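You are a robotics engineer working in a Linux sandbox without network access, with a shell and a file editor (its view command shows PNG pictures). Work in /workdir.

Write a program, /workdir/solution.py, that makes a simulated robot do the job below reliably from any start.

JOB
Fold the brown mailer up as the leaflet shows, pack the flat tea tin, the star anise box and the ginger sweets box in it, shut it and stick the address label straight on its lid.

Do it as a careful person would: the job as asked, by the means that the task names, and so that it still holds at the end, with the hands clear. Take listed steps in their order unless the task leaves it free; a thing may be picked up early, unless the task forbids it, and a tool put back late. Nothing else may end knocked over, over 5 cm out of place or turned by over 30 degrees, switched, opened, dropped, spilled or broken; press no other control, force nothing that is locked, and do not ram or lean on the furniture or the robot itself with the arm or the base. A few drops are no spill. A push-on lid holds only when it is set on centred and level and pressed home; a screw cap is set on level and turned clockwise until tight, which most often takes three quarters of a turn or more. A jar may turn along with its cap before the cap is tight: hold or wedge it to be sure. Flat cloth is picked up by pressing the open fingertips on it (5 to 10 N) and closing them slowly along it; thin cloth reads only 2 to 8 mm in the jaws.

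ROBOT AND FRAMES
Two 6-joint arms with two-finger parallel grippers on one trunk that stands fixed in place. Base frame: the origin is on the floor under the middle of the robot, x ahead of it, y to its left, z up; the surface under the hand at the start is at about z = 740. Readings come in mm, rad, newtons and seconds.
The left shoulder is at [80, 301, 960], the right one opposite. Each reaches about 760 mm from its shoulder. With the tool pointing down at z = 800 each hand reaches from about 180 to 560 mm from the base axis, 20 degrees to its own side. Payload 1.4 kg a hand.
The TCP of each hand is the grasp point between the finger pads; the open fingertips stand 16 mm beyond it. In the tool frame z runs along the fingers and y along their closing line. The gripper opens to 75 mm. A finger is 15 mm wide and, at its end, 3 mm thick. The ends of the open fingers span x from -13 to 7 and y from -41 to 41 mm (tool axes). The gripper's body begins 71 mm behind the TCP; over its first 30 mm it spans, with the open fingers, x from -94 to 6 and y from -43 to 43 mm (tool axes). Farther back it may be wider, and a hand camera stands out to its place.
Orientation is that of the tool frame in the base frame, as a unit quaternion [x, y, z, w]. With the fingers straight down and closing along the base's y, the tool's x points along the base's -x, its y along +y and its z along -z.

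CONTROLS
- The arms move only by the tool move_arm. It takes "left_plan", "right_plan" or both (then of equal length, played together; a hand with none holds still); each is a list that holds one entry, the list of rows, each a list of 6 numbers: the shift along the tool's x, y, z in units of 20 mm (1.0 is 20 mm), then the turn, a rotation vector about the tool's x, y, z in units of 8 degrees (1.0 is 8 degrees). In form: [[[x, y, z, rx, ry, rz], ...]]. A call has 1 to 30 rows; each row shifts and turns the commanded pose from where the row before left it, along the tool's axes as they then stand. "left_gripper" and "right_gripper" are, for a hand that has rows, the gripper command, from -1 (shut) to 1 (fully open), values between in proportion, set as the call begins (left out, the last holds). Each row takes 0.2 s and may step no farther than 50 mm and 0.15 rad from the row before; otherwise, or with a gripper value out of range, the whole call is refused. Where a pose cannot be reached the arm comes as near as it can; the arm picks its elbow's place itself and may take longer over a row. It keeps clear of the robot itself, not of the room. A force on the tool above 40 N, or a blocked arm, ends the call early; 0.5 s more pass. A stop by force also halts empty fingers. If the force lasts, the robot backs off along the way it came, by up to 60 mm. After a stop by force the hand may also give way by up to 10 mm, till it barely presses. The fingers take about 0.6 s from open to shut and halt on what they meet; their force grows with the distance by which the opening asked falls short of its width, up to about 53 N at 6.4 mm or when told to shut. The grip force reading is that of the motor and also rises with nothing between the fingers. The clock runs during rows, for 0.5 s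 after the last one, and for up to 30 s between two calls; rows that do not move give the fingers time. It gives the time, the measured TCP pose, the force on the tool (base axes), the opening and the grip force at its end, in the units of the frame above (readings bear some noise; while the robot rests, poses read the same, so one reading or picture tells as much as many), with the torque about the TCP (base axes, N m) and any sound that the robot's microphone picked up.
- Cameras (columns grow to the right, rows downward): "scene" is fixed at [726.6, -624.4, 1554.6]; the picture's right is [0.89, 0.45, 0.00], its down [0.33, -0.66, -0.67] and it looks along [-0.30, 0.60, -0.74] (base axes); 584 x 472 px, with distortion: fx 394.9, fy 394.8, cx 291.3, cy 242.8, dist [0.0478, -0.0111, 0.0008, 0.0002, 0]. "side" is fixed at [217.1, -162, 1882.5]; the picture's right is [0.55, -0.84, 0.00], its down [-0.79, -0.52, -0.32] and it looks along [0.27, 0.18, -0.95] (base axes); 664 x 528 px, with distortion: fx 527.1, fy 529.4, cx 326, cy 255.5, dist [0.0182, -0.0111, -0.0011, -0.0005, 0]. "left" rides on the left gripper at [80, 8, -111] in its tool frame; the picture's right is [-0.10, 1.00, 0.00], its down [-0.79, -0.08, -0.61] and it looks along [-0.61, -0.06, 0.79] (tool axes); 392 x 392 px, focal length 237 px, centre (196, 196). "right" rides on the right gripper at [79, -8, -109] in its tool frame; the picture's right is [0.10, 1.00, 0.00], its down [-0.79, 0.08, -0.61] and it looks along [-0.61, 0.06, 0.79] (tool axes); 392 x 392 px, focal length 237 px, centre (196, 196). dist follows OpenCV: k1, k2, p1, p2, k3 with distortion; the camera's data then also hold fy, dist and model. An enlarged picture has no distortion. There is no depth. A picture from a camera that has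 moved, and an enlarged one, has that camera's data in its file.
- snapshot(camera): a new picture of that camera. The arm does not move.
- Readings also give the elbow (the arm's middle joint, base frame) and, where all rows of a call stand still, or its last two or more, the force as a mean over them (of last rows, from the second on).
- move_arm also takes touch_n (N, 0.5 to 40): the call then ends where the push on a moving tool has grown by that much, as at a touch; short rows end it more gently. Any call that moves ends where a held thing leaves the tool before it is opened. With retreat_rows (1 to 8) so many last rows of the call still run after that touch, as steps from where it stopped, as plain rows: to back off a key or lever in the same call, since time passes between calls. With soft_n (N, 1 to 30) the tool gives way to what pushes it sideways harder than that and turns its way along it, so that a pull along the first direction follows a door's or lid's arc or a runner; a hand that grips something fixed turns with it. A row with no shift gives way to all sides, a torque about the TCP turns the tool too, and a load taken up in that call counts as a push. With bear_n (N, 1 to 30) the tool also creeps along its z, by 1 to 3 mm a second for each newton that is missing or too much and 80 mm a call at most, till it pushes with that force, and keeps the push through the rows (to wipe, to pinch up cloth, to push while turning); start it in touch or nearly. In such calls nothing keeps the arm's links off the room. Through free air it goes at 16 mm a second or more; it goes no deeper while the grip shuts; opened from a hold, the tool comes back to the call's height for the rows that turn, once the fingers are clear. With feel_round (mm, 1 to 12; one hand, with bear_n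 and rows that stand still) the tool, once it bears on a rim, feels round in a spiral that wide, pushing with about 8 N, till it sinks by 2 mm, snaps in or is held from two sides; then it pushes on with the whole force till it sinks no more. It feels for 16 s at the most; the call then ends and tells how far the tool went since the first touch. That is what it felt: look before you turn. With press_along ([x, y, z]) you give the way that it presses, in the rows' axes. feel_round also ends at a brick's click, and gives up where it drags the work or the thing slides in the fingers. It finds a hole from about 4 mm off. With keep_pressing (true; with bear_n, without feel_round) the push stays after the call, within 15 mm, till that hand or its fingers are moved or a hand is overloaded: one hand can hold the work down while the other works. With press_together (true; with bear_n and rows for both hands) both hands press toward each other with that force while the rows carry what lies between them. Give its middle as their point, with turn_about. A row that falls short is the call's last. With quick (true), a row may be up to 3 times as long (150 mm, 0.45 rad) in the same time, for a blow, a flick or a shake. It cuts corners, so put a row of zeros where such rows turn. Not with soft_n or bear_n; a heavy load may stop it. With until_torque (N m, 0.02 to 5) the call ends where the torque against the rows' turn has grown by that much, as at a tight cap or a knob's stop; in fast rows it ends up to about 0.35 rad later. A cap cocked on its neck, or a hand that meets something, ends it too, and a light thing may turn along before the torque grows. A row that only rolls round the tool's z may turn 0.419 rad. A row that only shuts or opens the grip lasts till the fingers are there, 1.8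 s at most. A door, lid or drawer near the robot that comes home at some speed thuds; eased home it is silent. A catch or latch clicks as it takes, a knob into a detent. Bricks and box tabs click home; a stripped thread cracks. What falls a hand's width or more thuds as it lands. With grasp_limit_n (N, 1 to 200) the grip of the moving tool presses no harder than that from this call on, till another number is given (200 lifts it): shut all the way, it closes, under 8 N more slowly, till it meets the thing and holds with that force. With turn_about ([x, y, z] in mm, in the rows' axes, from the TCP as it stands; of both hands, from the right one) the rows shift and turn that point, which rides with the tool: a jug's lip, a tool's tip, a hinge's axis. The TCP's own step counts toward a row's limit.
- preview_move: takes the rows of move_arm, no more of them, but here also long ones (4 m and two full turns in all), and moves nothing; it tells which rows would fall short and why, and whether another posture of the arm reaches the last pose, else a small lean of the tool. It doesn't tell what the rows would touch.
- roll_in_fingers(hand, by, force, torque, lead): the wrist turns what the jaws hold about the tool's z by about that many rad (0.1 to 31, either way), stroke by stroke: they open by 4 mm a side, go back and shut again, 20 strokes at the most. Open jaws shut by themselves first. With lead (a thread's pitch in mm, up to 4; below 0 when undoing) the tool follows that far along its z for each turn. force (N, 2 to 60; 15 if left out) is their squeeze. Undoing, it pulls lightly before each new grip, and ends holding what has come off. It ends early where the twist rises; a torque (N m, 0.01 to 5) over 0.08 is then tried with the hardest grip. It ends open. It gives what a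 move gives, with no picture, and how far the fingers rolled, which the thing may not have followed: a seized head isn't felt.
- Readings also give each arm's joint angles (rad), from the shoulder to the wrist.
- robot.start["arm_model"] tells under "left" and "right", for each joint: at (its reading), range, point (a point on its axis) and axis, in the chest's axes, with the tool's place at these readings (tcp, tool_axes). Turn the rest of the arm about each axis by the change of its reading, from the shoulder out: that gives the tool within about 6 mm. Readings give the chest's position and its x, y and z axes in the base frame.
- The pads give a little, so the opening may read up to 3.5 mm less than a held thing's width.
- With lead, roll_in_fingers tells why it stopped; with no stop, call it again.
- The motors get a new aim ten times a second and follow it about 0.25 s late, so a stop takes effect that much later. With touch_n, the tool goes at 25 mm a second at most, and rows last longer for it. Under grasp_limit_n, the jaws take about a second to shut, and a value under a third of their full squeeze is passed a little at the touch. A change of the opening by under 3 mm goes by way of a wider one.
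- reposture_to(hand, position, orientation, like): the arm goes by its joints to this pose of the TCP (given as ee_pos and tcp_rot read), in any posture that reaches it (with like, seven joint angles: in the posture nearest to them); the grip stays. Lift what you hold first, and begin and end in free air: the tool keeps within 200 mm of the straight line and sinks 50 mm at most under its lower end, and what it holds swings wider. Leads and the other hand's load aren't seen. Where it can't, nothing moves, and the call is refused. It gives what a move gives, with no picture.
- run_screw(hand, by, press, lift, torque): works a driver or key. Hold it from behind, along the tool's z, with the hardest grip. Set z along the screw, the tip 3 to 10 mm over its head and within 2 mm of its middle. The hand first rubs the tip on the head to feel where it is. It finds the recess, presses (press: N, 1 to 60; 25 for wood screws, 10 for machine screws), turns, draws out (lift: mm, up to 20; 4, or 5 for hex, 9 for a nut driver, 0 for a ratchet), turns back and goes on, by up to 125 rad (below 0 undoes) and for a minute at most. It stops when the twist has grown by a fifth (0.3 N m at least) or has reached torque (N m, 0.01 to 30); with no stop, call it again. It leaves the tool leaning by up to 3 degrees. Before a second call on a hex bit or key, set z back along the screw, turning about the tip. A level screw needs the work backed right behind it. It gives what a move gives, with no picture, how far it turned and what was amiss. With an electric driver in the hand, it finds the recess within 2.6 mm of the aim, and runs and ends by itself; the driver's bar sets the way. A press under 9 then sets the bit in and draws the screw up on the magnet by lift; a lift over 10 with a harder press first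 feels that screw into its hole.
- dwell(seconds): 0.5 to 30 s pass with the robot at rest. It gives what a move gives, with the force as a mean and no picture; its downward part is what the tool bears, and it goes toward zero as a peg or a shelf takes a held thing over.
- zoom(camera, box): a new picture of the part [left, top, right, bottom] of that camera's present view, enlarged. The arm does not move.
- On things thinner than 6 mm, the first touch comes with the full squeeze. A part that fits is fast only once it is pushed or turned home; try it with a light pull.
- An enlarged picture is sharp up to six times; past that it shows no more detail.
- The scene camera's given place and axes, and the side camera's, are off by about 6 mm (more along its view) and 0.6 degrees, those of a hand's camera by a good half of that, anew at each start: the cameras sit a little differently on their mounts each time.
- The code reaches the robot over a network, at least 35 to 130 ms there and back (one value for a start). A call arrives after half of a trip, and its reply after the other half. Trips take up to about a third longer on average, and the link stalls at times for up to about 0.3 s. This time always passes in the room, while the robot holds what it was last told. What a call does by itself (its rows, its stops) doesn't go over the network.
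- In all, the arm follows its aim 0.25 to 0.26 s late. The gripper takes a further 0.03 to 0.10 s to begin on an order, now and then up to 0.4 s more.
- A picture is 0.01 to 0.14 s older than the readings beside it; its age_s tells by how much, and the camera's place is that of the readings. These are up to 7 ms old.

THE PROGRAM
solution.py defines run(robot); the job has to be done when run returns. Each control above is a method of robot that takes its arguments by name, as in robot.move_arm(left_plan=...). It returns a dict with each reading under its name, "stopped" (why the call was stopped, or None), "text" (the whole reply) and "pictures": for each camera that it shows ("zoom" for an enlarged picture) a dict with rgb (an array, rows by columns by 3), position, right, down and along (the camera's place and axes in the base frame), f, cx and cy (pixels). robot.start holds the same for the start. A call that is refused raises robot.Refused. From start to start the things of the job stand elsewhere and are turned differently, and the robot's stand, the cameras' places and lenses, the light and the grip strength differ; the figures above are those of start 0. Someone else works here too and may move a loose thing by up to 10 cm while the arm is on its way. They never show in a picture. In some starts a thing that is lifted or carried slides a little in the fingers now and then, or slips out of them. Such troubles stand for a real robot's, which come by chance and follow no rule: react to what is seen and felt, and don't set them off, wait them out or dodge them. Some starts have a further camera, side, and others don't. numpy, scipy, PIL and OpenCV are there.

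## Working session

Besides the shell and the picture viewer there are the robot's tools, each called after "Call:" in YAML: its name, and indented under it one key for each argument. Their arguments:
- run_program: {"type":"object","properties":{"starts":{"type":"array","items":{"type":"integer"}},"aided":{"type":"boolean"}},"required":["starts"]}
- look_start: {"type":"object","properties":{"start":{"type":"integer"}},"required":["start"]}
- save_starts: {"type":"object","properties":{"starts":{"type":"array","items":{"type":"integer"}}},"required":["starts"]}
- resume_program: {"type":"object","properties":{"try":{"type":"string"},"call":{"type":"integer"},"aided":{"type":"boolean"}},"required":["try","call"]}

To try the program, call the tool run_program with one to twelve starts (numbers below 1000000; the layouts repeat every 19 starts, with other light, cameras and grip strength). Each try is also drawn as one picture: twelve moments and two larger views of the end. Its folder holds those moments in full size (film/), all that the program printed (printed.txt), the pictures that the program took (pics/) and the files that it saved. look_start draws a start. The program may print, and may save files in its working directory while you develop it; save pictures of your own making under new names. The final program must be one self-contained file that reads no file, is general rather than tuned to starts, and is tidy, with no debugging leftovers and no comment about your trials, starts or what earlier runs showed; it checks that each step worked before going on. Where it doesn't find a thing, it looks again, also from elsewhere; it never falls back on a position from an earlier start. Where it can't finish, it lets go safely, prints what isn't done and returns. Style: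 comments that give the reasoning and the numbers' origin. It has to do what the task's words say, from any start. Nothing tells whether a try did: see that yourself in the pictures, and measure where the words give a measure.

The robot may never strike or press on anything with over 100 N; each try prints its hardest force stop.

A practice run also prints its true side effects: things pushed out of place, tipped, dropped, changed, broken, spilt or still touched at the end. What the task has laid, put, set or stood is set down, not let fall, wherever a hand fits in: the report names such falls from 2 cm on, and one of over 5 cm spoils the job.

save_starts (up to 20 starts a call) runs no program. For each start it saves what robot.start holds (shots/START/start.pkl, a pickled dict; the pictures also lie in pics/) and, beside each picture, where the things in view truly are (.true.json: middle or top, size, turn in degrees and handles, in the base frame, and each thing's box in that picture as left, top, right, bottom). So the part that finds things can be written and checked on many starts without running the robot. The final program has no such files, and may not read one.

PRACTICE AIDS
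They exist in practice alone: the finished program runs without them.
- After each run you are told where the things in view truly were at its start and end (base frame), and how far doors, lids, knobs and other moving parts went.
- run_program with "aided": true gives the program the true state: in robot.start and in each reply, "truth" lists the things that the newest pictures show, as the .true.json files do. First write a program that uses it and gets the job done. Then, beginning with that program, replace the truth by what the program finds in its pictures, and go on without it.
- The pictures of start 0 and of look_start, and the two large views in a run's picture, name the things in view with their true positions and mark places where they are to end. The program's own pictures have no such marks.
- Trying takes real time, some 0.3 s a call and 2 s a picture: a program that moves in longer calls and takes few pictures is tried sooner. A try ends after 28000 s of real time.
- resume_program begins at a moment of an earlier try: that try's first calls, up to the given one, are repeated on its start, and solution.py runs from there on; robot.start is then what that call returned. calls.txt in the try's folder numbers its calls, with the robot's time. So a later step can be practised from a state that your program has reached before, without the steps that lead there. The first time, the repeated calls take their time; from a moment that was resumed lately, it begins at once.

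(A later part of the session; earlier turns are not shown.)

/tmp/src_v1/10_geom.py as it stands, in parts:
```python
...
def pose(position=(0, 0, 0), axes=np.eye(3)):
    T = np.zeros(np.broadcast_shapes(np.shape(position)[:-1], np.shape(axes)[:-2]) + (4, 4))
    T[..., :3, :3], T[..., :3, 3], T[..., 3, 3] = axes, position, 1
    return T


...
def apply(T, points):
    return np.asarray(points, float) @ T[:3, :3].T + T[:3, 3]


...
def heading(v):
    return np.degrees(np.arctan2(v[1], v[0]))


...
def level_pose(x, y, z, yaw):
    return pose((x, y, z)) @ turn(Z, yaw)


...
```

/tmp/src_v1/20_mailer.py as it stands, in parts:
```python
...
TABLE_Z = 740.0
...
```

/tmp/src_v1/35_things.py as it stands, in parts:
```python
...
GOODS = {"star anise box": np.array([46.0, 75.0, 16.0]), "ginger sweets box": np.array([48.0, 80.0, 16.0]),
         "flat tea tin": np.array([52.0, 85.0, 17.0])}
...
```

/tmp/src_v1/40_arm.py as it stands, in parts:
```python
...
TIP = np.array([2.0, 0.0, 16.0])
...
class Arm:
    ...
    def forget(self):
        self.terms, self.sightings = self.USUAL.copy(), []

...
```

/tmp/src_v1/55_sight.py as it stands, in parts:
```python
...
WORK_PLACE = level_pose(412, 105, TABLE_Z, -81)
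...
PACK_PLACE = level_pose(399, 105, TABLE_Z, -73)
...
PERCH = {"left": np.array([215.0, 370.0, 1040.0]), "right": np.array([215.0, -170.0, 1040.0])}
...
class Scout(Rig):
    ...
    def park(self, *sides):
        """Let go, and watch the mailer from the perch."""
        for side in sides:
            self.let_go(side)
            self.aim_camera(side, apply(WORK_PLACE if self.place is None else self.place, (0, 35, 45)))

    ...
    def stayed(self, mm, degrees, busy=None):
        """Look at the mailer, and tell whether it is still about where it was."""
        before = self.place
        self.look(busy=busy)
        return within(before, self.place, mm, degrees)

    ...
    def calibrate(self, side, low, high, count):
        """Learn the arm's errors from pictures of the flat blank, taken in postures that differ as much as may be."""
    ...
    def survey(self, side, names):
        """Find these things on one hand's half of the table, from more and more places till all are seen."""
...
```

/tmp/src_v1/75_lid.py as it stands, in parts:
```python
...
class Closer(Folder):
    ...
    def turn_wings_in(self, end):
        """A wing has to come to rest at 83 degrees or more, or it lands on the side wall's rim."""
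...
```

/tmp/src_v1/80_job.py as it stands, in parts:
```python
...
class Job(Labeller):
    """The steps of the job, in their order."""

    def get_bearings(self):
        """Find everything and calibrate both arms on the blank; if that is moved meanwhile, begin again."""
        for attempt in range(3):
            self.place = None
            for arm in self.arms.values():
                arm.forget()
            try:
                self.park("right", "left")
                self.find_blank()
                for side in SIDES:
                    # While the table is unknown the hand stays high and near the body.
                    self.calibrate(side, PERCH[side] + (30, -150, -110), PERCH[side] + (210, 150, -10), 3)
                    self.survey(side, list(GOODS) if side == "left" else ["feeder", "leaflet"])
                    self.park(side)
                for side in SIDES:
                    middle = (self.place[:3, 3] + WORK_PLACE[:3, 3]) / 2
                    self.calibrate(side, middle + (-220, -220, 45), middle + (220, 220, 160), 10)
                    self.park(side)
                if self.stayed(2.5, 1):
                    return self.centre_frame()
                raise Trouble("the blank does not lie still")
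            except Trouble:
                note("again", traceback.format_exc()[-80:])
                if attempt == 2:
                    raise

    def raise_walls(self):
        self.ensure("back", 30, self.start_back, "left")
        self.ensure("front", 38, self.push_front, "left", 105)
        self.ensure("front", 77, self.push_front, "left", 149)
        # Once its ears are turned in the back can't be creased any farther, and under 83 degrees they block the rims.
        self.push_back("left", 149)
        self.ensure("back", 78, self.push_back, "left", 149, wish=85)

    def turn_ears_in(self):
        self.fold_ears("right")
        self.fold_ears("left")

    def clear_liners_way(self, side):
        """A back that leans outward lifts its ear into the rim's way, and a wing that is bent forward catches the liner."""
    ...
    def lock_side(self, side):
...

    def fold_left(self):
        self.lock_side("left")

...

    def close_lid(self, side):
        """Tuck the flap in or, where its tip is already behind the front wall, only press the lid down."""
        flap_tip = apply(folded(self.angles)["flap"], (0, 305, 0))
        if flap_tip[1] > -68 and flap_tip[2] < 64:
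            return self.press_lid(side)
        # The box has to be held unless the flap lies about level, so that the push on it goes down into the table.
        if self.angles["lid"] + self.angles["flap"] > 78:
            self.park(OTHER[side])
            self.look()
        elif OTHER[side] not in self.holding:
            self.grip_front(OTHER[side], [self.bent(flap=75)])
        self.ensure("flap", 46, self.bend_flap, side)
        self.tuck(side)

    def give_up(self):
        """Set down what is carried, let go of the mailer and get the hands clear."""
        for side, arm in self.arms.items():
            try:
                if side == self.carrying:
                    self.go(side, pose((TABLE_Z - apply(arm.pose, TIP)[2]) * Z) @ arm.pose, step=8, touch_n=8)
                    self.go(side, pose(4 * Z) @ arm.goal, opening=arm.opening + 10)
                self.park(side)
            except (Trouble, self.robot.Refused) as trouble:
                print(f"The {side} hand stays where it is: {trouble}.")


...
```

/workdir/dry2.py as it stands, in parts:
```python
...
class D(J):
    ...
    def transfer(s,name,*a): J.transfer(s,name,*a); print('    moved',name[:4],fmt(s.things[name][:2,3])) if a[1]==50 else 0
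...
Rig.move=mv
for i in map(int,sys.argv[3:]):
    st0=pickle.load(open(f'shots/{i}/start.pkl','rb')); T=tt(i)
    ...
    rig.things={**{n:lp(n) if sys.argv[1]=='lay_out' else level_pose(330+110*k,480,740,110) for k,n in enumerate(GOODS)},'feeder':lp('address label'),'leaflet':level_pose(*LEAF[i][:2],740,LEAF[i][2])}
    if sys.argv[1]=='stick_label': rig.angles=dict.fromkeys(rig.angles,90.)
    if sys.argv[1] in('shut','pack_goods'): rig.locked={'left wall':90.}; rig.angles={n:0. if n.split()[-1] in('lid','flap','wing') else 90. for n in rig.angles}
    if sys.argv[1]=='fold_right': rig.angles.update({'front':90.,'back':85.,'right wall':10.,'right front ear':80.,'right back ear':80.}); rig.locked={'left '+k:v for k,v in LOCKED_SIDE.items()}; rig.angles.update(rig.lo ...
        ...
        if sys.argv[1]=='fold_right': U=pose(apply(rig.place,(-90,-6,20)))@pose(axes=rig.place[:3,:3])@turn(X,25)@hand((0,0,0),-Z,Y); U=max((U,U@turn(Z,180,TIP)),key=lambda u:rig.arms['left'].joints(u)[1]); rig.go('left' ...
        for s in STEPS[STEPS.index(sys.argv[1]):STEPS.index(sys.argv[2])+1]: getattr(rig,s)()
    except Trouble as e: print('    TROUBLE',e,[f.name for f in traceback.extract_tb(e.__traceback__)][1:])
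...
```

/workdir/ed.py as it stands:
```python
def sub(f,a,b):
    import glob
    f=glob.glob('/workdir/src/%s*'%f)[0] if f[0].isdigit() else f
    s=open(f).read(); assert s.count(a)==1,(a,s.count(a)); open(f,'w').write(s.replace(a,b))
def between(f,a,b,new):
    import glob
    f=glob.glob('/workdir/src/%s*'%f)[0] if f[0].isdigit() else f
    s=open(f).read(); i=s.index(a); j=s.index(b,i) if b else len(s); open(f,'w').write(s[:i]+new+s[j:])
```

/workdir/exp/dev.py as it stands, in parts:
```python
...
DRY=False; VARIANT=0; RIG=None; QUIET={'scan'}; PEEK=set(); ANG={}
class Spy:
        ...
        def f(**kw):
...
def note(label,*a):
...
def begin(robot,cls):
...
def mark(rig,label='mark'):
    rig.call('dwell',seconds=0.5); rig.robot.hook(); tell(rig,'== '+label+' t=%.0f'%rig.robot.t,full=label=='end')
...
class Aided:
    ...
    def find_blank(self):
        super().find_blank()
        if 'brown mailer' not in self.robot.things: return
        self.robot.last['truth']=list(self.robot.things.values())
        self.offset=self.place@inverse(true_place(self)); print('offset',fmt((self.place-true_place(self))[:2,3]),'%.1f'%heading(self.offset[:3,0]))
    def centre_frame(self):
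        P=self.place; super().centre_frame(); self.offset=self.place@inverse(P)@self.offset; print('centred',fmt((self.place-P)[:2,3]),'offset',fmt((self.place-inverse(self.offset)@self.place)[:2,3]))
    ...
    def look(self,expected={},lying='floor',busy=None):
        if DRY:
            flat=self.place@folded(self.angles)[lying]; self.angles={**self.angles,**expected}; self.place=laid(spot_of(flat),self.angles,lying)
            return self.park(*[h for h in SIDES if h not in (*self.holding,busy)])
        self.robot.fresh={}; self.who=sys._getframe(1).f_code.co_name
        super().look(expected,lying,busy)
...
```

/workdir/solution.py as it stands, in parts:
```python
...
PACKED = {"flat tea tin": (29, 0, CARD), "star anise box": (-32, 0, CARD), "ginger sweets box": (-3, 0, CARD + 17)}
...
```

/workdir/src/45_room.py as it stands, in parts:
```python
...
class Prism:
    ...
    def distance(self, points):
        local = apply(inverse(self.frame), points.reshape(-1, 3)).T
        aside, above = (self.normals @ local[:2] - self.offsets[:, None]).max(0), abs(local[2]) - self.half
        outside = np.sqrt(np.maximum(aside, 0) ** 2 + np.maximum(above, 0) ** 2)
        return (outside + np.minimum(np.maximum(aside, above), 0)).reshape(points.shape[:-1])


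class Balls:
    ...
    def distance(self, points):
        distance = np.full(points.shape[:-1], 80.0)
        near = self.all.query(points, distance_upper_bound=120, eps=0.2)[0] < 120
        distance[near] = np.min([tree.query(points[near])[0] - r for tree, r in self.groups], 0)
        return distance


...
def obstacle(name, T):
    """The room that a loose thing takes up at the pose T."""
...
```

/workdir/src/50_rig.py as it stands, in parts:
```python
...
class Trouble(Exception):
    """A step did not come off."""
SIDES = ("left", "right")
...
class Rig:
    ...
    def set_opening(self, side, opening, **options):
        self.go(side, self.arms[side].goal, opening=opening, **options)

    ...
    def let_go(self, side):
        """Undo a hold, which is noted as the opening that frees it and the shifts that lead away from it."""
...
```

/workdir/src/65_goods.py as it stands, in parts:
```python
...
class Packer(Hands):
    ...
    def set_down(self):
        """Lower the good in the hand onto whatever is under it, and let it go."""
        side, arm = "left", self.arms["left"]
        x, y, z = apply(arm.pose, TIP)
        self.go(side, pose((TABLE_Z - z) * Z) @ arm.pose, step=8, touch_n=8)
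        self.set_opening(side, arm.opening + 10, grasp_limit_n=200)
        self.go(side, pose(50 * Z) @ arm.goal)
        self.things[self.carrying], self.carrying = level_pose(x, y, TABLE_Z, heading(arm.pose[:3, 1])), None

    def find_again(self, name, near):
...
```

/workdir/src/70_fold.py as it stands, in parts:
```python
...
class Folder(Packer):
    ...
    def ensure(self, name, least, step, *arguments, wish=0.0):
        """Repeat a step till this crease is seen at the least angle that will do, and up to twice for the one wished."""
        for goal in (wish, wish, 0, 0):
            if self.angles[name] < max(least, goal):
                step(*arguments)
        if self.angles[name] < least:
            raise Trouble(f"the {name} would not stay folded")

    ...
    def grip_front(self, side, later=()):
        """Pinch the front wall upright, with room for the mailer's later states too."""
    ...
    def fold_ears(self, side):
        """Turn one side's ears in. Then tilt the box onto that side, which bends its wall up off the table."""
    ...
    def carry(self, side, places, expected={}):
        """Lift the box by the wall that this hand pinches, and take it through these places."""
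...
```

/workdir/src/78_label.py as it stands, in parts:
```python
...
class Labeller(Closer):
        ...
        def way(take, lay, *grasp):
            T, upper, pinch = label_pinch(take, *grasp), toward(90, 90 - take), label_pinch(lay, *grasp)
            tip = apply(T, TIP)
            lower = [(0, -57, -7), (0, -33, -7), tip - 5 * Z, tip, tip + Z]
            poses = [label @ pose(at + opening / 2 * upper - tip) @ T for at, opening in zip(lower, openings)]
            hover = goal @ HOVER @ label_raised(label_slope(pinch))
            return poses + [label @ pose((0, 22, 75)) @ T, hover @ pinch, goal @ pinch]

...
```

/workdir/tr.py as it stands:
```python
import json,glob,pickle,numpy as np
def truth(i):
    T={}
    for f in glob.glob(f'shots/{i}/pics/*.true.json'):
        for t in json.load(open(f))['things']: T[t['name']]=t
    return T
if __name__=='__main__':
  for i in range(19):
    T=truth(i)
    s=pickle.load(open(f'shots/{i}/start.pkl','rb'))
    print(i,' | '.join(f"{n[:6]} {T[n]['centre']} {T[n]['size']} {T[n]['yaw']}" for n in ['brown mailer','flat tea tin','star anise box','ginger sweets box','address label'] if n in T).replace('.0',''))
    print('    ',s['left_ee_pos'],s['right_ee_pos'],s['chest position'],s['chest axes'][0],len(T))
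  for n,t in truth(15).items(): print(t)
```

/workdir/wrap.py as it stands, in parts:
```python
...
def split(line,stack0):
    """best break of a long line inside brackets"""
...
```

```bash
cd /workdir; cat ed.py; cat > /tmp/e2.py <<'EOF'
from ed import *
between('80','    def get_bearings(self):','    def raise_walls(self):','''    def get_bearings(self):
        """Find everything and calibrate both arms on the blank, which has to lie still meanwhile."""
        self.place = None
        for arm in self.arms.values():
            arm.forget()
        self.park("right", "left")
        self.find_blank()
        for side in SIDES:
            # While the table is unknown the hand stays high and near the body.
            self.calibrate(side, PERCH[side] + (30, -150, -110), PERCH[side] + (210, 150, -10), 3)
            self.survey(side, list(GOODS) if side == "left" else ["feeder", "leaflet"])
            self.park(side)
        for side in SIDES:
            middle = (self.place[:3, 3] + WORK_PLACE[:3, 3]) / 2
            self.calibrate(side, middle + (-220, -220, 45), middle + (220, 220, 160), 10)
            self.park(side)
        if not self.stayed(2.5, 1):
            raise Trouble("the blank does not lie still")
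        self.centre_frame()

''')
sub('80','''    def turn_ears_in(self):
        self.fold_ears("right")
        self.fold_ears("left")

''','')
between('80','    def fold_left(self):','    def close_lid(self, side):','''    def keep_hold(self, side):
        """Hold the box by the wall that this hand is still astride, or else by its front."""
        if side in self.holding:
            self.set_opening(side, 0)
        else:
            self.grip_front(side)

    def fold_left(self):
        self.keep_hold("right")
        self.lock_side("left")

    def fold_right(self):
        self.keep_hold("left")
        self.park("right")
        # The right hand has to get in low between the feeder and the box.
        feeder = [obstacle(name, self.things["feeder"]) for name in ("feeder", "label")]
        lane = list(itertools.product((240, 280, 320), (-20, -70), (10, 70)))
        place = max((pose(y * Y) @ WORK_PLACE for y in range(0, 91, 10)),
                    key=lambda T: min(52, *(o.distance(apply(T, lane)).min() for o in feeder)))
        self.carry("left", [place], {"right wall": max(self.angles["right wall"], 10)})
        self.lock_side("right")
        self.locked["front"] = 89.0

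    def turn_for_packing(self):
        self.keep_hold("left")
        self.park("right")
        self.carry("left", [PACK_PLACE])
        self.let_go("left")
        self.look()

    def pack(self, name):
        self.transfer(name, [self.place @ pose(spot) for spot in PACKED[name]], 100 - PACKED[name][0][2])

    def shut(self):
        self.ensure("lid", 82, self.close_lid, "left", wish=87)

''')
s=open('src/80_job.py').read()
s=s[:s.index('    def give_up(self):')]+'''    def get_clear(self):
        """Set down what is carried, let go of the mailer and get the hands clear. One may be in the other's way."""
        for side in ("left", "right", "left"):
            with suppress(Trouble, self.robot.Refused):
                if self.carrying:
                    self.set_down()
                self.park(side)

    def persist(self, step):
        """Do a step. If it goes wrong, get clear, see how things stand and begin it again, twice at most."""
        for attempt in range(3):
            try:
                if attempt and step != self.get_bearings:
                    self.look()
                return step()
            except (Trouble, self.robot.Refused):
                note("again", traceback.format_exc()[-80:], [f.name for f in traceback.extract_tb(sys.exc_info()[2])][1:])
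                self.get_clear()
                if attempt == 2:
                    raise


def run(robot):
    job = Job(robot)
    parts = {
        "finding the things": [job.get_bearings],
        "folding the mailer up": [job.lay_out, job.raise_walls, partial(job.fold_ears, "right"),
                                  partial(job.fold_ears, "left"), job.fold_left, job.fold_right, job.turn_for_packing],
        "packing it": [partial(job.pack, name) for name in PACKED],
        "shutting it": [job.look, partial(job.turn_wings_in, 144), job.shut],
        "sticking the label on": [job.lay_label, job.press_label],
    }
    try:
        for name in list(parts):
            for step in parts[name]:
                job.persist(step)
            del parts[name]
    except (Trouble, robot.Refused) as trouble:
        print(f"Stopped, as {trouble}. Not done: {', '.join(parts)}.")
'''
open('src/80_job.py','w').write(s)
EOF
PYTHONPATH=.:$PYTHONPATH python3 /tmp/e2.py; cat exp/dev.py; cat mk.sh final.sh; cat dry.py | head -60
```

```text
def sub(f,a,b):
    import glob
    f=glob.glob('/workdir/src/%s*'%f)[0] if f[0].isdigit() else f
    s=open(f).read(); assert s.count(a)==1,(a,s.count(a)); open(f,'w').write(s.replace(a,b))
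def between(f,a,b,new):
    import glob
    f=glob.glob('/workdir/src/%s*'%f)[0] if f[0].isdigit() else f
    s=open(f).read(); i=s.index(a); j=s.index(b,i) if b else len(s); open(f,'w').write(s[:i]+new+s[j:])

# ======== development harness
import sys,traceback,pickle,time,os,glob,io,itertools
np.set_printoptions(suppress=True,precision=1,linewidth=200)
NAMES={'front wall':'front','back wall':'back','lid':'lid','tuck flap':'flap'}
for s_ in('left','right'): NAMES.update({s_+' outer wall':s_+' wall',s_+' wall top':s_+' rim',s_+' inner wall':s_+' liner',s_+' lid wing':s_+' wing',s_+' front ear':s_+' front ear',s_+' back ear':s_+' back ear'})
DRY=False; VARIANT=0; RIG=None; QUIET={'scan'}; PEEK=set(); ANG={}
class Spy:
    """logs calls; keeps the last truth"""
    def __init__(s,robot): s._r=robot; s.start=robot.start; s.Refused=robot.Refused; s.last=robot.start; s.n=0; s.t=robot.start.get('time',0); s.hook=None; s.seen=[]; s.fresh={}; s.things={t['name']:t for t in robot.start.get('truth',[])}
    def __getattr__(s,name):
        def f(**kw):
            if s.hook: s.hook()
            r=getattr(s._r,name)(**kw); s.n+=1
            s.seen=r.get('truth',[]); s.fresh.update({t['name']:t for t in s.seen if name in('snapshot','zoom')}); s.things.update({t['name']:t for t in s.seen})
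            if 'left_ee_pos' in r and name not in('snapshot','zoom'):
                s.last=r; s.t=r['time']; ANG.update(truth(RIG)[1])
                ex=[l for l in r['text'].split('\n') if l and not l.startswith(('left_','right_','chest','time','stops so far')) and 'joints allow' not in l]
                if ex: print(f'  #{s.n}',' | '.join(ex).replace(' (the readings are from after the stop); the commanded pose is now the measured one','')[:200])
            return r
        return f
def truth(rig):
    ang={};B=None
    for t in rig.robot.last.get('truth',[]):
        if t['name']=='brown mailer': B=t
        elif t['name'][13:] in NAMES: ang[NAMES[t['name'][13:]]]=t['now']
    return B,ang
def thing(rig,name): return next((t for t in rig.robot.last.get('truth',[]) if name in t['name']),None)
def true_place(rig):
    t,ang=truth(rig); F=folded(ang)
    if t is None: return inverse(rig.offset)@rig.place
    P=[(np.zeros(2),t['centre'][:2])]
    for u in rig.robot.last['truth']:
        n=NAMES.get(u['name'][13:])
        if n:
            p=PANELS[n][0]; ok=True
            while p!='floor': ok&=p in ang; p=PANELS[p][0]
            if ok: P.append((apply(F[n],(*PANELS[n][1],1.4))[:2]+(apply(F[n],[0,{'ear':94.3*(-1 if 'front' in n else 1),'ing':184.3}.get(n[-3:],0),0])-apply(F[n],[0,0,0]))[:2],u['pivot'][:2]))
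    a=np.array([p[0] for p in P]);b=np.array([p[1] for p in P])
    r=least_squares(lambda x:np.r_[(apply(level_pose(x[0],x[1],0,x[2]),np.c_[a,0*a[:,0]])[:,:2]-b).ravel(),wrap(x[2]-t['yaw'])],[*t['centre'][:2],t['yaw']])
    return level_pose(r.x[0],r.x[1],740,r.x[2])
def short(n): return ''.join(w[0].upper() for w in n.split()[:-1])+n.split()[-1]
def fmt(v): return ','.join('%.0f'%x for x in v)
TOLD={}
def tell(rig,label='',side=None,full=False):
    if DRY or rig.place is None: return
    t,ang=truth(rig); s=f'#{rig.robot.n} {label}:'
    if t:
        b=f" box {fmt(t['centre'])} y{t['yaw']:.0f}"+(f" tilt{t['tilt']}" if t['tilt'] else '')
        if full or b.replace('742','741')!=TOLD.get('box'): s+=b
        TOLD['box']=b.replace('742','741')
    for n,a in sorted(ANG.items()):
        if abs(a-(0 if full else TOLD.get(n,0)))>=1: s+=f' {short(n)}={a:.0f}'; TOLD[n]=a
    for h in ([side] if isinstance(side,str) else side or []):
        a=rig.arms[h]; B=inverse(rig.place)
        s+=f' |{h[0]} tip {fmt(apply(B@a.pose,TIP))} err {fmt(apply(B@a.pose,TIP)-apply(B@a.goal,TIP))} F {fmt(B[:3,:3]@a.force)}'+(f' op {a.opening}' if a.opening else '')
    print(s)
def stance(T):
    z=T[:3,2]; hd=heading(z); dip=np.degrees(np.arcsin(-z[2])); A=aimed((0,0,0),hd,dip)
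    return '%.0f/%.0f/%.0f'%(hd,dip,np.degrees(np.arctan2(T[:3,0]@A[:3,1],T[:3,0]@A[:3,0])))
def note(label,*a):
    if label in PEEK and not DRY: peek(RIG)
    if label in QUIET: return
    if label=='path': print('   ',' '.join(k for k,_ in itertools.groupby(map(stance,a[0]))),*([] if max(a[3])<3 else ['WHY',why(a[1],a[0][np.argmax(a[3])],RIG.obstacles(a[1],*a[2][np.argmax(a[3])]),*a[4:])]))
    elif label=='tracked': tracked(RIG,*a)
    elif label=='views': dump(RIG,a[0],a[1])
    elif label=='learn': RIG.__dict__.setdefault('learnt',[]).append('%s%.0f/%.1f'%(a[0][0],*a[1]))
    elif label=='found':
        t=RIG.robot.things.get({'feeder':'address label','leaflet':'mailer leaflet'}.get(a[0],a[0])); T=inverse(RIG.offset)@a[1]; e=np.r_[(T@(LEAFLET_SHEET if a[0]=='leaflet' else np.eye(4)))[:2,3],heading(T[:3,0])]
        if t: e-=[*t['centre'][:2],t['yaw']]; e[2]=wrap(e[2],LOOKS[a[0]].period)
        print('    found',a[0][:6],'err' if t else 'at',fmt(e),'sh',fmt(a[2]*100))
    elif label=='plan':
        if max(a[2])>1.5: print('   ',a[0][0],a[1],'cost max %.1f at %d, mean %.1f'%(max(a[2]),np.argmax(a[2]),np.mean(a[2])))
    elif len(a)==1 and isinstance(a[0],(str,tuple)) and (a[0] in SIDES or a[0]==SIDES): tell(RIG,label,a[0])
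    else: print('   ',label,*a)
def zoom_at(rig,name,P,rad):
    v=rig.fixed[name]; u=v.project(P); w=v.K[0,0]*rad/np.linalg.norm(P-v.camera[:3,3]); W,H=v.size
    return rig.robot.zoom(camera=name,box=[float(np.clip(x,0,m)) for x,m in zip([u[0]-w*1.24,u[1]-w,u[0]+w*1.24,u[1]+w],[W,H,W,H])])
def peek(rig,p=(0,20,70),rad=200,cams=('scene',)):
    for c in cams: zoom_at(rig,c,apply(rig.place,p),rad)
def key(r): return '%.1f_%s_%s'%(r['time'],'_'.join('%.0f'%x for x in r['left_ee_pos']),'_'.join('%.0f'%x for x in r['right_ee_pos']))
def freeze(o):
    if isinstance(o,dict): return {k:freeze(v) for k,v in o.items()}
    if isinstance(o,(list,tuple)): return type(o)(map(freeze,o))
    if type(o).__name__ in('Arm','View','Prism'): return {'__c':type(o).__name__,**freeze({k:v for k,v in o.__dict__.items() if k not in('rgb','tones')})}
    return o
def thaw(o):
    if isinstance(o,dict):
        d={k:thaw(v) for k,v in o.items()}
        if '__c' not in d: return d
        c=globals()[d.pop('__c')]; x=c.__new__(c); x.__dict__.update(d); return x
    if isinstance(o,(list,tuple)): return type(o)(map(thaw,o))
    return o
def begin(robot,cls):
    global RIG
    spy=Spy(robot); RIG=rig=cls(spy); rig.resumed=False; rig.tag=time.strftime('%d%H%M')+'-%04d'%(abs(int(np.sum(robot.start['pictures']['scene']['position'])*10))%10000 if 'scene' in robot.start.get('pictures',{}) else 0)
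    if robot.start.get('time',1)>0:
        r=robot.start; want=np.r_[r['time']*3,r['left_ee_pos'],r['right_ee_pos']]
        fs=glob.glob('/workdir/state/%d.*.pkl'%(r['time']-.45))+glob.glob('/workdir/state/%d.*.pkl'%(r['time']+.45))
        fs=sorted(fs or glob.glob('/workdir/state/*.pkl'),key=os.path.getmtime)[::-1]
        d=[np.abs(np.array([float(x) for x in os.path.basename(f)[:-4].split('_')])*[3,1,1,1,1,1,1]-want).max() for f in fs]
        n,st=pickle.load(open(fs[int(np.argmin(d))],'rb')); spy.n=n
        if min(d)>1: print('resumed at call',n,'time',r['time'],'mismatch %.1f'%min(d))
        st=thaw(st); ANG.update(st.pop('ANG')); TOLD.update(ANG); st.pop('last_reply'); rig.__dict__.update(st); rig.resumed=True
    done=set()
    def hook(force=False):
        k=key(spy.last)
        if DRY or spy.last is robot.start or (k in done and not force): return
        done.add(k)
        st=freeze({k:v for k,v in rig.__dict__.items() if k not in('robot','heard')})
        st['last_reply']={k:v for k,v in spy.last.items() if k!='text'}; st['ANG']=ANG; pickle.dump((spy.n,st),open(f'/workdir/state/{k}.pkl','wb'))
    spy.hook=hook
    return rig
def mark(rig,label='mark'):
    rig.call('dwell',seconds=0.5); rig.robot.hook(); tell(rig,'== '+label+' t=%.0f'%rig.robot.t,full=label=='end')
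def aimed(tip,hd,dip,roll=0): return hand(tip,toward(hd,-dip),toward(hd,90-dip))@turn(Z,roll,TIP)
LOOKN=[0]
def dump(rig,kind,views,**more):
    if DRY: return
    os.makedirs('/workdir/looks',exist_ok=True)
    vs=[{'K':v.K,'camera':v.camera,'given':v.given,'png':cv2.imencode('.png',np.clip(v.rgb*.8,0,255).astype(np.uint8))[1],'mask':np.packbits(np.isnan(v.tones[...,0]))} for v in views]
    pickle.dump({'views':vs,'table':rig.table_seen,'things':rig.things,**more},open(f'/workdir/looks/{rig.tag}_{rig.robot.n:04d}_{kind}.pkl','wb'))
def undump(f):
    d=pickle.load(open(f,'rb')); V=[]
    for s in d['views']:
        v=View.__new__(View); v.K,v.camera,v.given=s['K'],s['camera'],s['given']; v.rgb=cv2.imdecode(s['png'],1).astype(np.float32)/.8
        v.size=np.array(v.rgb.shape[1::-1]); v.tones=tones(cv2.GaussianBlur(v.rgb,(0,0),.7)); v.tones[np.unpackbits(s['mask'])[:v.rgb.size//3].reshape(v.rgb.shape[:2])>0]=np.nan; V.append(v)
    d['views']=V; return d
class Aided:
    offset=np.eye(4)
    def find_blank(self):
        super().find_blank()
        if 'brown mailer' not in self.robot.things: return
        self.robot.last['truth']=list(self.robot.things.values())
        self.offset=self.place@inverse(true_place(self)); print('offset',fmt((self.place-true_place(self))[:2,3]),'%.1f'%heading(self.offset[:3,0]))
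    def centre_frame(self):
        P=self.place; super().centre_frame(); self.offset=self.place@inverse(P)@self.offset; print('centred',fmt((self.place-P)[:2,3]),'offset',fmt((self.place-inverse(self.offset)@self.place)[:2,3]))
    def pinch(self,side): return super().pinch(side) or DRY
    def look(self,expected={},lying='floor',busy=None):
        if DRY:
            flat=self.place@folded(self.angles)[lying]; self.angles={**self.angles,**expected}; self.place=laid(spot_of(flat),self.angles,lying)
            return self.park(*[h for h in SIDES if h not in (*self.holding,busy)])
        self.robot.fresh={}; self.who=sys._getframe(1).f_code.co_name
        super().look(expected,lying,busy)
def tracked(rig,views,spot,angles,share,lying,expected,guess):
    s=f'#{rig.robot.n} look {rig.who[:6]}: {fmt(spot)} sh {share*100:.0f}'; r=rig.robot; ang={}; P=None
    if 'brown mailer' in r.fresh:
        r.last['truth']=list({**{t['name']:t for t in r.last['truth']},**r.fresh}.values()); t,ang=truth(rig); ANG.update(ang); TOLD.update(ang); P=rig.offset@true_place(rig)
        e=spot_of(inverse(P)@laid(spot,{},'floor'))
        if abs(e).max()>1.5 and lying=='floor': s+=' ERR '+fmt(e)
        if t['tilt']: s+=f" tilt{t['tilt']}"
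    for n,a in angles.items():
        off=n in ang and abs(ang[n]-a)>4
        if n in expected or abs(a-rig.angles[n])>4 or (off and abs(ang[n]-a)>7): s+=f' {short(n)}={a:.0f}'+(f'/{ang[n]:.0f}' if off else '')
    print(s); dump(rig,'look',views,prior=(laid(guess,{},'floor'),{**rig.angles,**expected}),expected=expected,place=laid(spot,{},'floor') if P is None else P,angles={**angles,**ang},fresh=list(ang),tilt=0,holding=[],who=rig.who,lying=lying)
def why(side,T,obstacles,opening=0):
    m,r=arm_balls(side,T,opening); s=f'{stance(T)} room {RIG.arms[side].joints(T)[1]:.0f} q {fmt(np.degrees(RIG.arms[side].joints(T)[0]))} own {own_clearance(side,RIG.arms[side].joints(T)[0]):.0f}'
    for n,o in obstacles.items():
        c=o.distance(m)-r; i=np.argmin(np.where(c<0,c,c/ELBOW_ROOM))
        if c[i]<0.5*ELBOW_ROOM[i]: s+=f' | {n} {c[i]:.0f}@'+(fmt(HAND_BALLS[i,[0,2]]) if i<len(HAND_BALLS) else f'arm{i-len(HAND_BALLS)}')
    return s
#!/bin/sh
cd /workdir; cat src/[0-8]*.py exp/dev.py "$@" > solution.py && python3 -m py_compile solution.py
#!/bin/sh
cd /workdir; cat src/[0-8]*.py | grep -vE '^\s*note\(' > solution.py && python3 -m py_compile solution.py && grep -c 'note' solution.py
"""dry.py RUN[:START] CALL : run solution.py against ideal kinematics from a saved state"""
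import sys,re
exec(open('solution.py').read()); DRY=True
t=[float(l.split()[1]) for l in open(glob.glob(f'runs/{int(sys.argv[1].split(":")[0]):03d}_*'+('t'+sys.argv[1].split(":")[1] if ':' in sys.argv[1] else ''))[0]+'/calls.txt') if l.split()[0]==sys.argv[2]][0]
fs=[f for f in glob.glob('state/*.pkl') if abs(float(os.path.basename(f).split('_')[0])-t)<0.45 and pickle.load(open(f,'rb'))[0]==int(sys.argv[2])]
n,st=pickle.load(open(max(fs,key=os.path.getmtime),'rb')); st=thaw(st)
class Mock:
    class Refused(Exception): pass
    def __init__(s):
        s.T={h:st['arms'][h].read for h in SIDES}; s.op={h:st['arms'][h].opening for h in SIDES}; s.t=t; s.n=n
        s.truth=st['last_reply'].get('truth',[]); s.start=s.reply(); s.T={h:st['arms'][h].aim for h in SIDES}
    def reply(s):
        r={'time':s.t,'text':'time click click','stopped':None,'truth':s.truth,'pictures':{}}
        for h in SIDES: r.update({h+'_ee_pos':s.T[h][:3,3],h+'_tcp_rot':Rotation.from_matrix(s.T[h][:3,:3]).as_quat(),h+'_opening':s.op[h],h+'_force':[0,0,0]})
        return r
    def move_arm(s,**k):
        s.n+=1; w={}
        for i in range(len((k.get('left_plan') or k['right_plan'])[0])):
            for h in SIDES:
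                if h+'_plan' in k:
                    r=np.array(k[h+'_plan'][0][i]); assert np.linalg.norm(r[:3])<2.5 and np.linalg.norm(r[3:])<1.074,r
                    s.T[h]=s.T[h]@twist(np.r_[r[:3]*20,np.radians(r[3:]*8)])
                    if h+'_gripper' in k: s.op[h]=round((k[h+'_gripper']+1)*37.5,1)
                    v=joints_for(h,s.T[h])[1]
                    if v<0: w[h+' room']=min(w.get(h+' room',0),round(v,1))
            s.t+=.2
        if w: print(f'  !! #{s.n}',{a:float(b) for a,b in w.items()})
        s.t+=.6; return s.reply()
    def reposture_to(s,**k): s.n+=1; return s.reply()
    def dwell(s,seconds): s.n+=1; s.t+=seconds; return s.reply()
    def zoom(s,**k): s.n+=1; return {}
t0=time.time(); m=Mock(); run(m); print('dry ok: %d calls, %.0f s, cpu %.0f'%(m.n-n,m.t-t,time.time()-t0))
```

```bash
cd /workdir; cat > /tmp/e3.py <<'EOF'
from ed import *
sub('65','''        x, y, z = apply(arm.pose, TIP)
''','''        x, y, z = apply(arm.pose, TIP)
        self.things[self.carrying], self.carrying = level_pose(x, y, TABLE_Z, heading(arm.pose[:3, 1])), None
''')
sub('65','''        self.go(side, pose(50 * Z) @ arm.goal)
        self.things[self.carrying], self.carrying = level_pose(x, y, TABLE_Z, heading(arm.pose[:3, 1])), None
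''','''        self.go(side, pose(50 * Z) @ arm.goal)
''')
EOF
PYTHONPATH=.:$PYTHONPATH python3 /tmp/e3.py
cat > exp/a.py <<'EOF'
class J(Aided,Job):
    def ears_r(s): s.fold_ears('right')
    def ears_l(s): s.fold_ears('left')
    def pack0(s): s.pack(list(PACKED)[0])
    def pack1(s): s.pack(list(PACKED)[1])
    def pack2(s): s.pack(list(PACKED)[2])
    def relook(s): s.look()
    def wings(s): s.turn_wings_in(144)
STEPS='get_bearings lay_out raise_walls ears_r ears_l fold_left fold_right turn_for_packing pack0 pack1 pack2 relook wings shut lay_label press_label'.split()
TAIL=3
def run(robot):
    if DRY: return go(robot)
    out=sys.stdout; sys.stdout=open('log.txt','w',buffering=1); t0=time.time()
    try: go(robot)
    except Exception: print(traceback.format_exc()[-900:])
    sys.stdout=out; L=open('log.txt').read().split('\n'); print('\n'.join(L[:1]+[l for l in L if ' again ' in l]+L[1:][-TAIL:]),'real %.0f cpu %.0f'%(time.time()-t0,time.process_time()))
def go(robot,first=None,last='press_label'):
    rig=begin(robot,J); QUIET.update(['under','path','lag','pry','push','up','set','lid','drawn','fixed'])
    print('tag',rig.tag)
    for s in STEPS[STEPS.index(first or getattr(rig,'next',STEPS[0])):STEPS.index(last)+1]:
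        try: rig.persist(getattr(rig,s))
        except Trouble as e: print('TROUBLE',s,e,[f.name for f in traceback.extract_tb(e.__traceback__)][2:]); break
        rig.next=(STEPS+[None])[STEPS.index(s)+1]; mark(rig,s)
    mark(rig,'end')
EOF
sed -i "s/=='stick_label'/=='lay_label'/; s/in('shut','pack_goods')/in('wings','pack0')/" dry2.py
./mk.sh exp/a.py; python3 wrap.py
(OMP_NUM_THREADS=1 timeout 500 python3 dry2.py lay_out press_label 11 7 > /tmp/d1.txt 2>&1 &  OMP_NUM_THREADS=1 timeout 500 python3 dry2.py lay_out press_label 18 3 > /tmp/d2.txt 2>&1; wait); cat /tmp/d1.txt /tmp/d2.txt
```

```text
== layout 11 459,90 -118.0
    drew ging 760,323 -> 640,323
    moved ging 320,560
    drag 426,90 -81
    l fold the flap cost max 3.4 at 0, mean 1.9
    l fold the flap cost max 1.6 at 1, mean 0.6
    l hold the front wall cost max 1.6 at 0, mean 1.6
    l hold the front wall cost max 1.6 at 0, mean 1.6
    l hold the front wall cost max 1.6 at 0, mean 1.6
    l hold the front wall cost max 1.6 at 0, mean 1.6
    r hold the front wall cost max 2.3 at 3, mean 2.1
    r hold the front wall cost max 2.3 at 3, mean 2.1
    r hold the front wall cost max 2.3 at 3, mean 2.1
    r hold the front wall cost max 2.3 at 3, mean 2.1
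    carry 412,185,-81
    l set the flat tea tin down cost max 2.6 at 0, mean 2.6
    l set the star anise box down cost max 3.3 at 0, mean 3.3
    r hold the front wall cost max 2.2 at 1, mean 1.4
    chock 78/32/105 0.3
    cam -49,107,178
    cam -9,62,178
    410 calls 999 s cpu 59 feeder -1 aim_camera/travel/<genexpr>;
== layout 7 458,29 -120.0
    moved flat 340,440
    moved ging 320,560
    drag 426,90 -81
    l fold the flap cost max 3.4 at 0, mean 2.1
    l fold the flap cost max 2.7 at 1, mean 0.7
    l hold the front wall cost max 1.6 at 0, mean 1.6
    l hold the front wall cost max 1.6 at 0, mean 1.6
    l hold the front wall cost max 1.6 at 0, mean 1.6
    l hold the front wall cost max 1.6 at 0, mean 1.6
    r hold the front wall cost max 2.1 at 3, mean 2.0
    r hold the front wall cost max 2.1 at 3, mean 2.0
    r hold the front wall cost max 2.1 at 3, mean 2.0
    r hold the front wall cost max 2.1 at 3, mean 2.0
    carry 412,105,-81
    l set the flat tea tin down cost max 2.6 at 0, mean 2.6
    l set the star anise box down cost max 3.3 at 0, mean 3.3
    r hold the front wall cost max 2.2 at 1, mean 1.4
    chock 78/32/105 0.3
    cam -48,102,177
    cam -9,57,176
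    414 calls 997 s cpu 59
== layout 18 496,230 164.0
    moved ging 540,540
    drag 437,300 -167
    drag 411,275 -138
    drag 396,237 -109
    drag 426,114 -81
    l fold the flap cost max 3.4 at 0, mean 2.4
    l fold the flap cost max 2.7 at 1, mean 0.7
    l hold the front wall cost max 1.6 at 0, mean 1.6
    l hold the front wall cost max 1.6 at 0, mean 1.6
    l hold the front wall cost max 1.6 at 0, mean 1.6
    l hold the front wall cost max 1.6 at 0, mean 1.6
    r hold the front wall cost max 2.3 at 3, mean 2.1
    r hold the front wall cost max 2.3 at 3, mean 2.1
    r hold the front wall cost max 2.3 at 3, mean 2.1
    r hold the front wall cost max 2.3 at 3, mean 2.1
    carry 412,195,-81
    l set the flat tea tin down cost max 2.6 at 0, mean 2.6
    l set the star anise box down cost max 3.3 at 0, mean 3.3
    r hold the front wall cost max 2.2 at 1, mean 1.4
    chock 78/32/105 0.3
    cam -49,107,178
    cam -9,62,178
    438 calls 1063 s cpu 63 feeder 12 press/travel/<genexpr>;
== layout 3 358,-37 -121.0
    moved star 340,440
    moved ging 540,380
    drew flat 668,366 -> 534,217
    moved flat 460,460
    drag 357,62 -96
    drag 426,90 -81
    l fold the flap cost max 2.9 at 0, mean 1.8
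    l hold the front wall cost max 1.6 at 0, mean 1.6
    l hold the front wall cost max 1.6 at 0, mean 1.6
    l hold the front wall cost max 1.6 at 0, mean 1.6
    l hold the front wall cost max 1.6 at 0, mean 1.6
    r hold the front wall cost max 2.1 at 3, mean 1.9
    r hold the front wall cost max 2.1 at 3, mean 1.9
    r hold the front wall cost max 2.1 at 3, mean 1.9
    r hold the front wall cost max 2.1 at 3, mean 1.9
    carry 412,105,-81
    l set the flat tea tin down cost max 2.6 at 0, mean 2.6
    l set the star anise box down cost max 3.3 at 0, mean 3.3
    r hold the front wall cost max 2.2 at 1, mean 1.4
    chock 78/32/120 0.8
    cam -9,98,177
    cam -9,54,176
    440 calls 1053 s cpu 62 leaflet 14 approach/travel/<genexpr>;
```

```bash
cd /workdir; cat > exp/inj.py <<'EOF'
INJ={'p':0.012,'rng':np.random.default_rng(),'n':0,'max':3}
def _inject(name):
    f=getattr(J,name)
    def g(s,*a,**k):
        st=[x.name for x in traceback.extract_stack()]
        if 'get_bearings' not in st and 'get_clear' not in st and 'persist' in st and INJ['n']<INJ['max'] and INJ.get('step')!=INJ['now'] and INJ['rng'].uniform()<INJ['p']*(0.25 if 'lay_out' in st else 1):
            INJ['n']+=1; INJ['step']=INJ['now']; raise Trouble('INJECTED in '+name)
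        return f(s,*a,**k)
    g.__name__=name; setattr(J,name,g)
for n_ in('checked','travel','look'): _inject(n_)
_per=J.persist
def _persist(s,step): INJ['now']=step.__name__; return _per(s,step)
J.persist=_persist
EOF
sed -i 's/: getattr(rig,s)()$/: rig.persist(getattr(rig,s))/; s/^for i in map(int,sys.argv\[3:\]):/if "INJ" in globals(): INJ.update(p=.09,max=999)\n&/' dry2.py
./mk.sh exp/a.py exp/inj.py
(OMP_NUM_THREADS=1 timeout 560 python3 dry2.py lay_out press_label 11 7 5 > /tmp/d1.txt 2>&1 &  OMP_NUM_THREADS=1 timeout 560 python3 dry2.py lay_out press_label 18 3 9 > /tmp/d2.txt 2>&1; wait); cat /tmp/d1.txt /tmp/d2.txt | grep -v 'cost max [0-3]\.\|drag\|moved\|cam \|chock\|carry [0-9]' | sed 's/.*INJECTED in//' | cut -c1-200
```

```text
== layout 11 459,90 -118.0
    drew ging 760,323 -> 640,323
    again 629, in transfer
  File "<string>", line 2591, in g
 travel
 ['lay_out', 'clear_table', 'transfer', 'transfer', 'g']
    again 422, in approach
  File "<string>", line 2591, in g
 travel
 ['raise_walls', 'ensure', 'start_back', 'approach', 'g']
    again ne 1829, in crease
  File "<string>", line 2591, in g
 look
 ['ears_r', 'fold_ears', 'ensure', 'push_ear', 'crease', 'g']
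    again e 1100, in best
  File "<string>", line 2591, in g
 checked
 ['ears_l', 'fold_ears', 'ensure', 'carry', 'carry', 'grip_front', 'g', 'look', 'park', 'aim_camera', 'best', 'g']
    again 1413, in stroke
  File "<string>", line 2591, in g
 checked
 ['fold_left', 'lock_side', 'ensure', 'raise_side', 'crease', 'sweep', 'stroke', 'g']
    again e 1100, in best
  File "<string>", line 2591, in g
 checked
 ['fold_right', 'park', 'aim_camera', 'best', 'g']
    again ine 1984, in carry
  File "<string>", line 2591, in g
 look
 ['turn_for_packing', 'carry', 'carry', 'g']
    again e 1100, in best
  File "<string>", line 2591, in g
 checked
 ['wings', 'turn_wings_in', 'grip_front', 'best', 'g']
    again e 1100, in best
  File "<string>", line 2591, in g
 checked
 ['shut', 'ensure', 'close_lid', 'tuck', 'best', 'g']
    459 calls 1092 s cpu 91 label 14 g/travel/<genexpr>; feeder 0 g/travel/<genexpr>;
== layout 7 458,29 -120.0
    again e 1393, in press
  File "<string>", line 2591, in g
 travel
 ['raise_walls', 'ensure', 'start_back', 'ensure', 'start_front', 'lift_wing', 'hold', 'press', 'g']
    again 1413, in stroke
  File "<string>", line 2591, in g
 checked
 ['ears_r', 'fold_ears', 'ensure', 'push_ear', 'crease', 'sweep', 'stroke', 'g']
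    again e 1100, in best
  File "<string>", line 2591, in g
 checked
 ['ears_l', 'fold_ears', 'grip_front', 'park', 'aim_camera', 'best', 'g']
    again 422, in approach
  File "<string>", line 2591, in g
 travel
 ['fold_left', 'lock_side', 'ensure', 'raise_side', 'crease', 'sweep', 'approach', 'g']
    again e 1100, in best
  File "<string>", line 2591, in g
 checked
 ['fold_right', 'park', 'aim_camera', 'best', 'g']
    again ine 1984, in carry
  File "<string>", line 2591, in g
 look
 ['turn_for_packing', 'carry', 'carry', 'g']
    again e 1100, in best
  File "<string>", line 2591, in g
 checked
 ['wings', 'turn_wings_in', 'grip_front', 'park', 'aim_camera', 'best', 'g']
    again e 1100, in best
  File "<string>", line 2591, in g
 checked
 ['shut', 'ensure', 'close_lid', 'tuck', 'g', 'look', 'park', 'aim_camera', 'best', 'g']
    again 4, in peel_label
  File "<string>", line 2591, in g
 travel
 ['lay_label', 'fetch_label', 'peel_label', 'g']
    again 7, in aim_camera
  File "<string>", line 2591, in g
 travel
 ['press_label', 'park', 'aim_camera', 'g']
    449 calls 1059 s cpu 108
== layout 5 351,77 -101.0
    again 80, in start_front
  File "<string>", line 2591, in g
 look
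 ['raise_walls', 'ensure', 'start_back', 'ensure', 'start_front', 'g']
    again 7, in aim_camera
  File "<string>", line 2591, in g
 travel
 ['ears_r', 'fold_ears', 'grip_front', 'park', 'aim_camera', 'g']
    again e 1100, in best
  File "<string>", line 2591, in g
 checked
 ['ears_l', 'fold_ears', 'grip_front', 'park', 'aim_camera', 'best', 'g']
    again  in bend_pinched
  File "<string>", line 2591, in g
 travel
 ['fold_left', 'lock_side', 'clear_liners_way', 'square_back', 'bend_pinched', 'g']
    again e 1100, in best
  File "<string>", line 2591, in g
 checked
 ['turn_for_packing', 'carry', 'carry', 'g', 'look', 'park', 'aim_camera', 'best', 'g']
    again ne 1599, in take
  File "<string>", line 2591, in g
 travel
 ['pack0', 'pack', 'transfer', 'transfer', 'take', 'g']
    again 629, in transfer
  File "<string>", line 2591, in g
 travel
 ['pack1', 'pack', 'transfer', 'transfer', 'g']
    again 7, in aim_camera
  File "<string>", line 2591, in g
 travel
 ['relook', 'g', 'look', 'park', 'aim_camera', 'g']
    again e 1100, in best
  File "<string>", line 2591, in g
 checked
 ['wings', 'turn_wings_in', 'push_wing', 'crease', 'g', 'look', 'park', 'aim_camera', 'best', 'g']
    again 7, in aim_camera
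  File "<string>", line 2591, in g
 travel
 ['press_label', 'park', 'aim_camera', 'g']
    484 calls 1154 s cpu 112
== layout 18 496,230 164.0
    again 7, in aim_camera
  File "<string>", line 2591, in g
 travel
 ['raise_walls', 'ensure', 'start_back', 'ensure', 'start_front', 'lift_wing', 'g', 'look', 'park', 'aim_camera', 'g']
    again 858, in grip_front
  File "<string>", line 2591, in g
 look
 ['ears_r', 'fold_ears', 'grip_front', 'g']
    again e 1100, in best
  File "<string>", line 2591, in g
 checked
 ['ears_l', 'fold_ears', 'ensure', 'carry', 'carry', 'grip_front', 'best', 'g']
    again e 1100, in best
  File "<string>", line 2591, in g
 checked
 ['fold_left', 'lock_side', 'roll_liner', 'roll', 'best', 'g']
    again ine 1984, in carry
  File "<string>", line 2591, in g
 look
 ['fold_right', 'carry', 'carry', 'g']
    again e 1100, in best
  File "<string>", line 2591, in g
 checked
 ['turn_for_packing', 'carry', 'carry', 'grip_front', 'park', 'aim_camera', 'best', 'g']
    again  1632, in transfer
  File "<string>", line 2591, in g
 look
 ['pack1', 'pack', 'transfer', 'transfer', 'g']
    again e 1591, in take
  File "<string>", line 2591, in g
 checked
 ['pack2', 'pack', 'transfer', 'transfer', 'take', 'g']
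    again 858, in grip_front
  File "<string>", line 2591, in g
 look
 ['wings', 'turn_wings_in', 'grip_front', 'g']
    again ne 2075, in wedged
  File "<string>", line 2591, in g
 look
 ['shut', 'ensure', 'close_lid', 'tuck', 'wedged', 'g']
    again 7, in aim_camera
  File "<string>", line 2591, in g
 travel
 ['lay_label', 'fetch_label', 'spot_feeder', 'aim_camera', 'g']
    again e 1100, in best
  File "<string>", line 2591, in g
 checked
 ['press_label', 'park', 'aim_camera', 'best', 'g']
    554 calls 1294 s cpu 100 feeder 12 g/travel/<genexpr>;
== layout 3 358,-37 -121.0
    again e 1100, in best
  File "<string>", line 2591, in g
 checked
 ['lay_out', 'clear_table', 'transfer', 'transfer', 'take', 'draw_near', 'draw_near', 'find_again', 'aim_camera', 'best', 'g']
    again 7, in aim_camera
  File "<string>", line 2591, in g
 travel
 ['raise_walls', 'ensure', 'start_back', 'ensure', 'start_front', 'g', 'look', 'park', 'aim_camera', 'g']
    again e 1100, in best
  File "<string>", line 2591, in g
 checked
 ['ears_r', 'fold_ears', 'ensure', 'push_ear', 'crease', 'g', 'look', 'park', 'aim_camera', 'best', 'g']
    again e 1100, in best
  File "<string>", line 2591, in g
 checked
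 ['ears_l', 'fold_ears', 'grip_front', 'park', 'aim_camera', 'best', 'g']
    again e 1100, in best
  File "<string>", line 2591, in g
 checked
 ['fold_left', 'lock_side', 'clear_liners_way', 'square_back', 'bend_pinched', 'best', 'g']
    again  1632, in transfer
  File "<string>", line 2591, in g
 look
 ['pack1', 'pack', 'transfer', 'transfer', 'g']
    again e 1100, in best
  File "<string>", line 2591, in g
 checked
 ['relook', 'g', 'look', 'park', 'aim_camera', 'best', 'g']
    again e 1100, in best
  File "<string>", line 2591, in g
 checked
 ['wings', 'turn_wings_in', 'grip_front', 'best', 'g']
    again e 1100, in best
  File "<string>", line 2591, in g
 checked
 ['shut', 'ensure', 'close_lid', 'ensure', 'bend_flap', 'bend_pinched', 'g', 'look', 'park', 'aim_camera', 'best', 'g']
    again , in hover_label
  File "<string>", line 2591, in g
 travel
 ['lay_label', 'fetch_label', 'hover_label', 'g']
    again e 1100, in best
  File "<string>", line 2591, in g
 checked
 ['press_label', 'park', 'aim_camera', 'best', 'g']
    487 calls 1175 s cpu 110 leaflet 14 g/travel/<genexpr>;
== layout 9 420,-100 -52.0
    again 629, in transfer
  File "<string>", line 2591, in g
 travel
 ['lay_out', 'clear_table', 'transfer', 'transfer', 'g']
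    again 1758, in lift_wing
  File "<string>", line 2591, in g
 look
 ['raise_walls', 'ensure', 'start_back', 'ensure', 'start_front', 'lift_wing', 'g']
    again 1413, in stroke
  File "<string>", line 2591, in g
 checked
 ['ears_r', 'fold_ears', 'ensure', 'push_ear', 'crease', 'sweep', 'stroke', 'g']
    again 5, in grip_front
  File "<string>", line 2591, in g
 travel
 ['ears_l', 'fold_ears', 'grip_front', 'g']
    again 7, in aim_camera
  File "<string>", line 2591, in g
 travel
 ['fold_left', 'lock_side', 'ensure', 'raise_side', 'crease', 'g', 'look', 'park', 'aim_camera', 'g']
    again 858, in grip_front
  File "<string>", line 2591, in g
 look
 ['fold_right', 'carry', 'carry', 'grip_front', 'g']
    again e 1100, in best
  File "<string>", line 2591, in g
 checked
 ['turn_for_packing', 'carry', 'carry', 'g', 'look', 'park', 'aim_camera', 'best', 'g']
    again e 1100, in best
  File "<string>", line 2591, in g
 checked
 ['pack0', 'pack', 'transfer', 'transfer', 'g', 'look', 'park', 'aim_camera', 'best', 'g']
    again e 1591, in take
  File "<string>", line 2591, in g
 checked
 ['pack2', 'pack', 'transfer', 'transfer', 'take', 'g']
    again e 1100, in best
  File "<string>", line 2591, in g
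 checked
 ['relook', 'g', 'look', 'park', 'aim_camera', 'best', 'g']
    again 7, in aim_camera
  File "<string>", line 2591, in g
 travel
 ['shut', 'ensure', 'close_lid', 'tuck', 'g', 'look', 'park', 'aim_camera', 'g']
    again e 1100, in best
  File "<string>", line 2591, in g
 checked
 ['press_label', 'park', 'aim_camera', 'best', 'g']
    514 calls 1207 s cpu 107
```

```bash
cd /workdir; cat > /tmp/e4.py <<'EOF'
from ed import *
sub('80','''note("again", traceback.format_exc()[-80:], [f.name for f in traceback.extract_tb(sys.exc_info()[2])][1:])''','''note("again", str(sys.exc_info()[1])[:90], ">".join(f.name[:10] for f in traceback.extract_tb(sys.exc_info()[2])[1:]))''')
sub('exp/inj.py',"'p':0.012","'p':0.008"); sub('exp/inj.py',"'max':3","'max':4")
EOF
PYTHONPATH=.:$PYTHONPATH python3 /tmp/e4.py; ./mk.sh exp/a.py exp/inj.py; du -sh state looks runs; df -h . | tail -1
```

```text
7.7G	state
4.9G	looks
7.9G	runs
/dev/vda        252G   22G   60G  28% /
```

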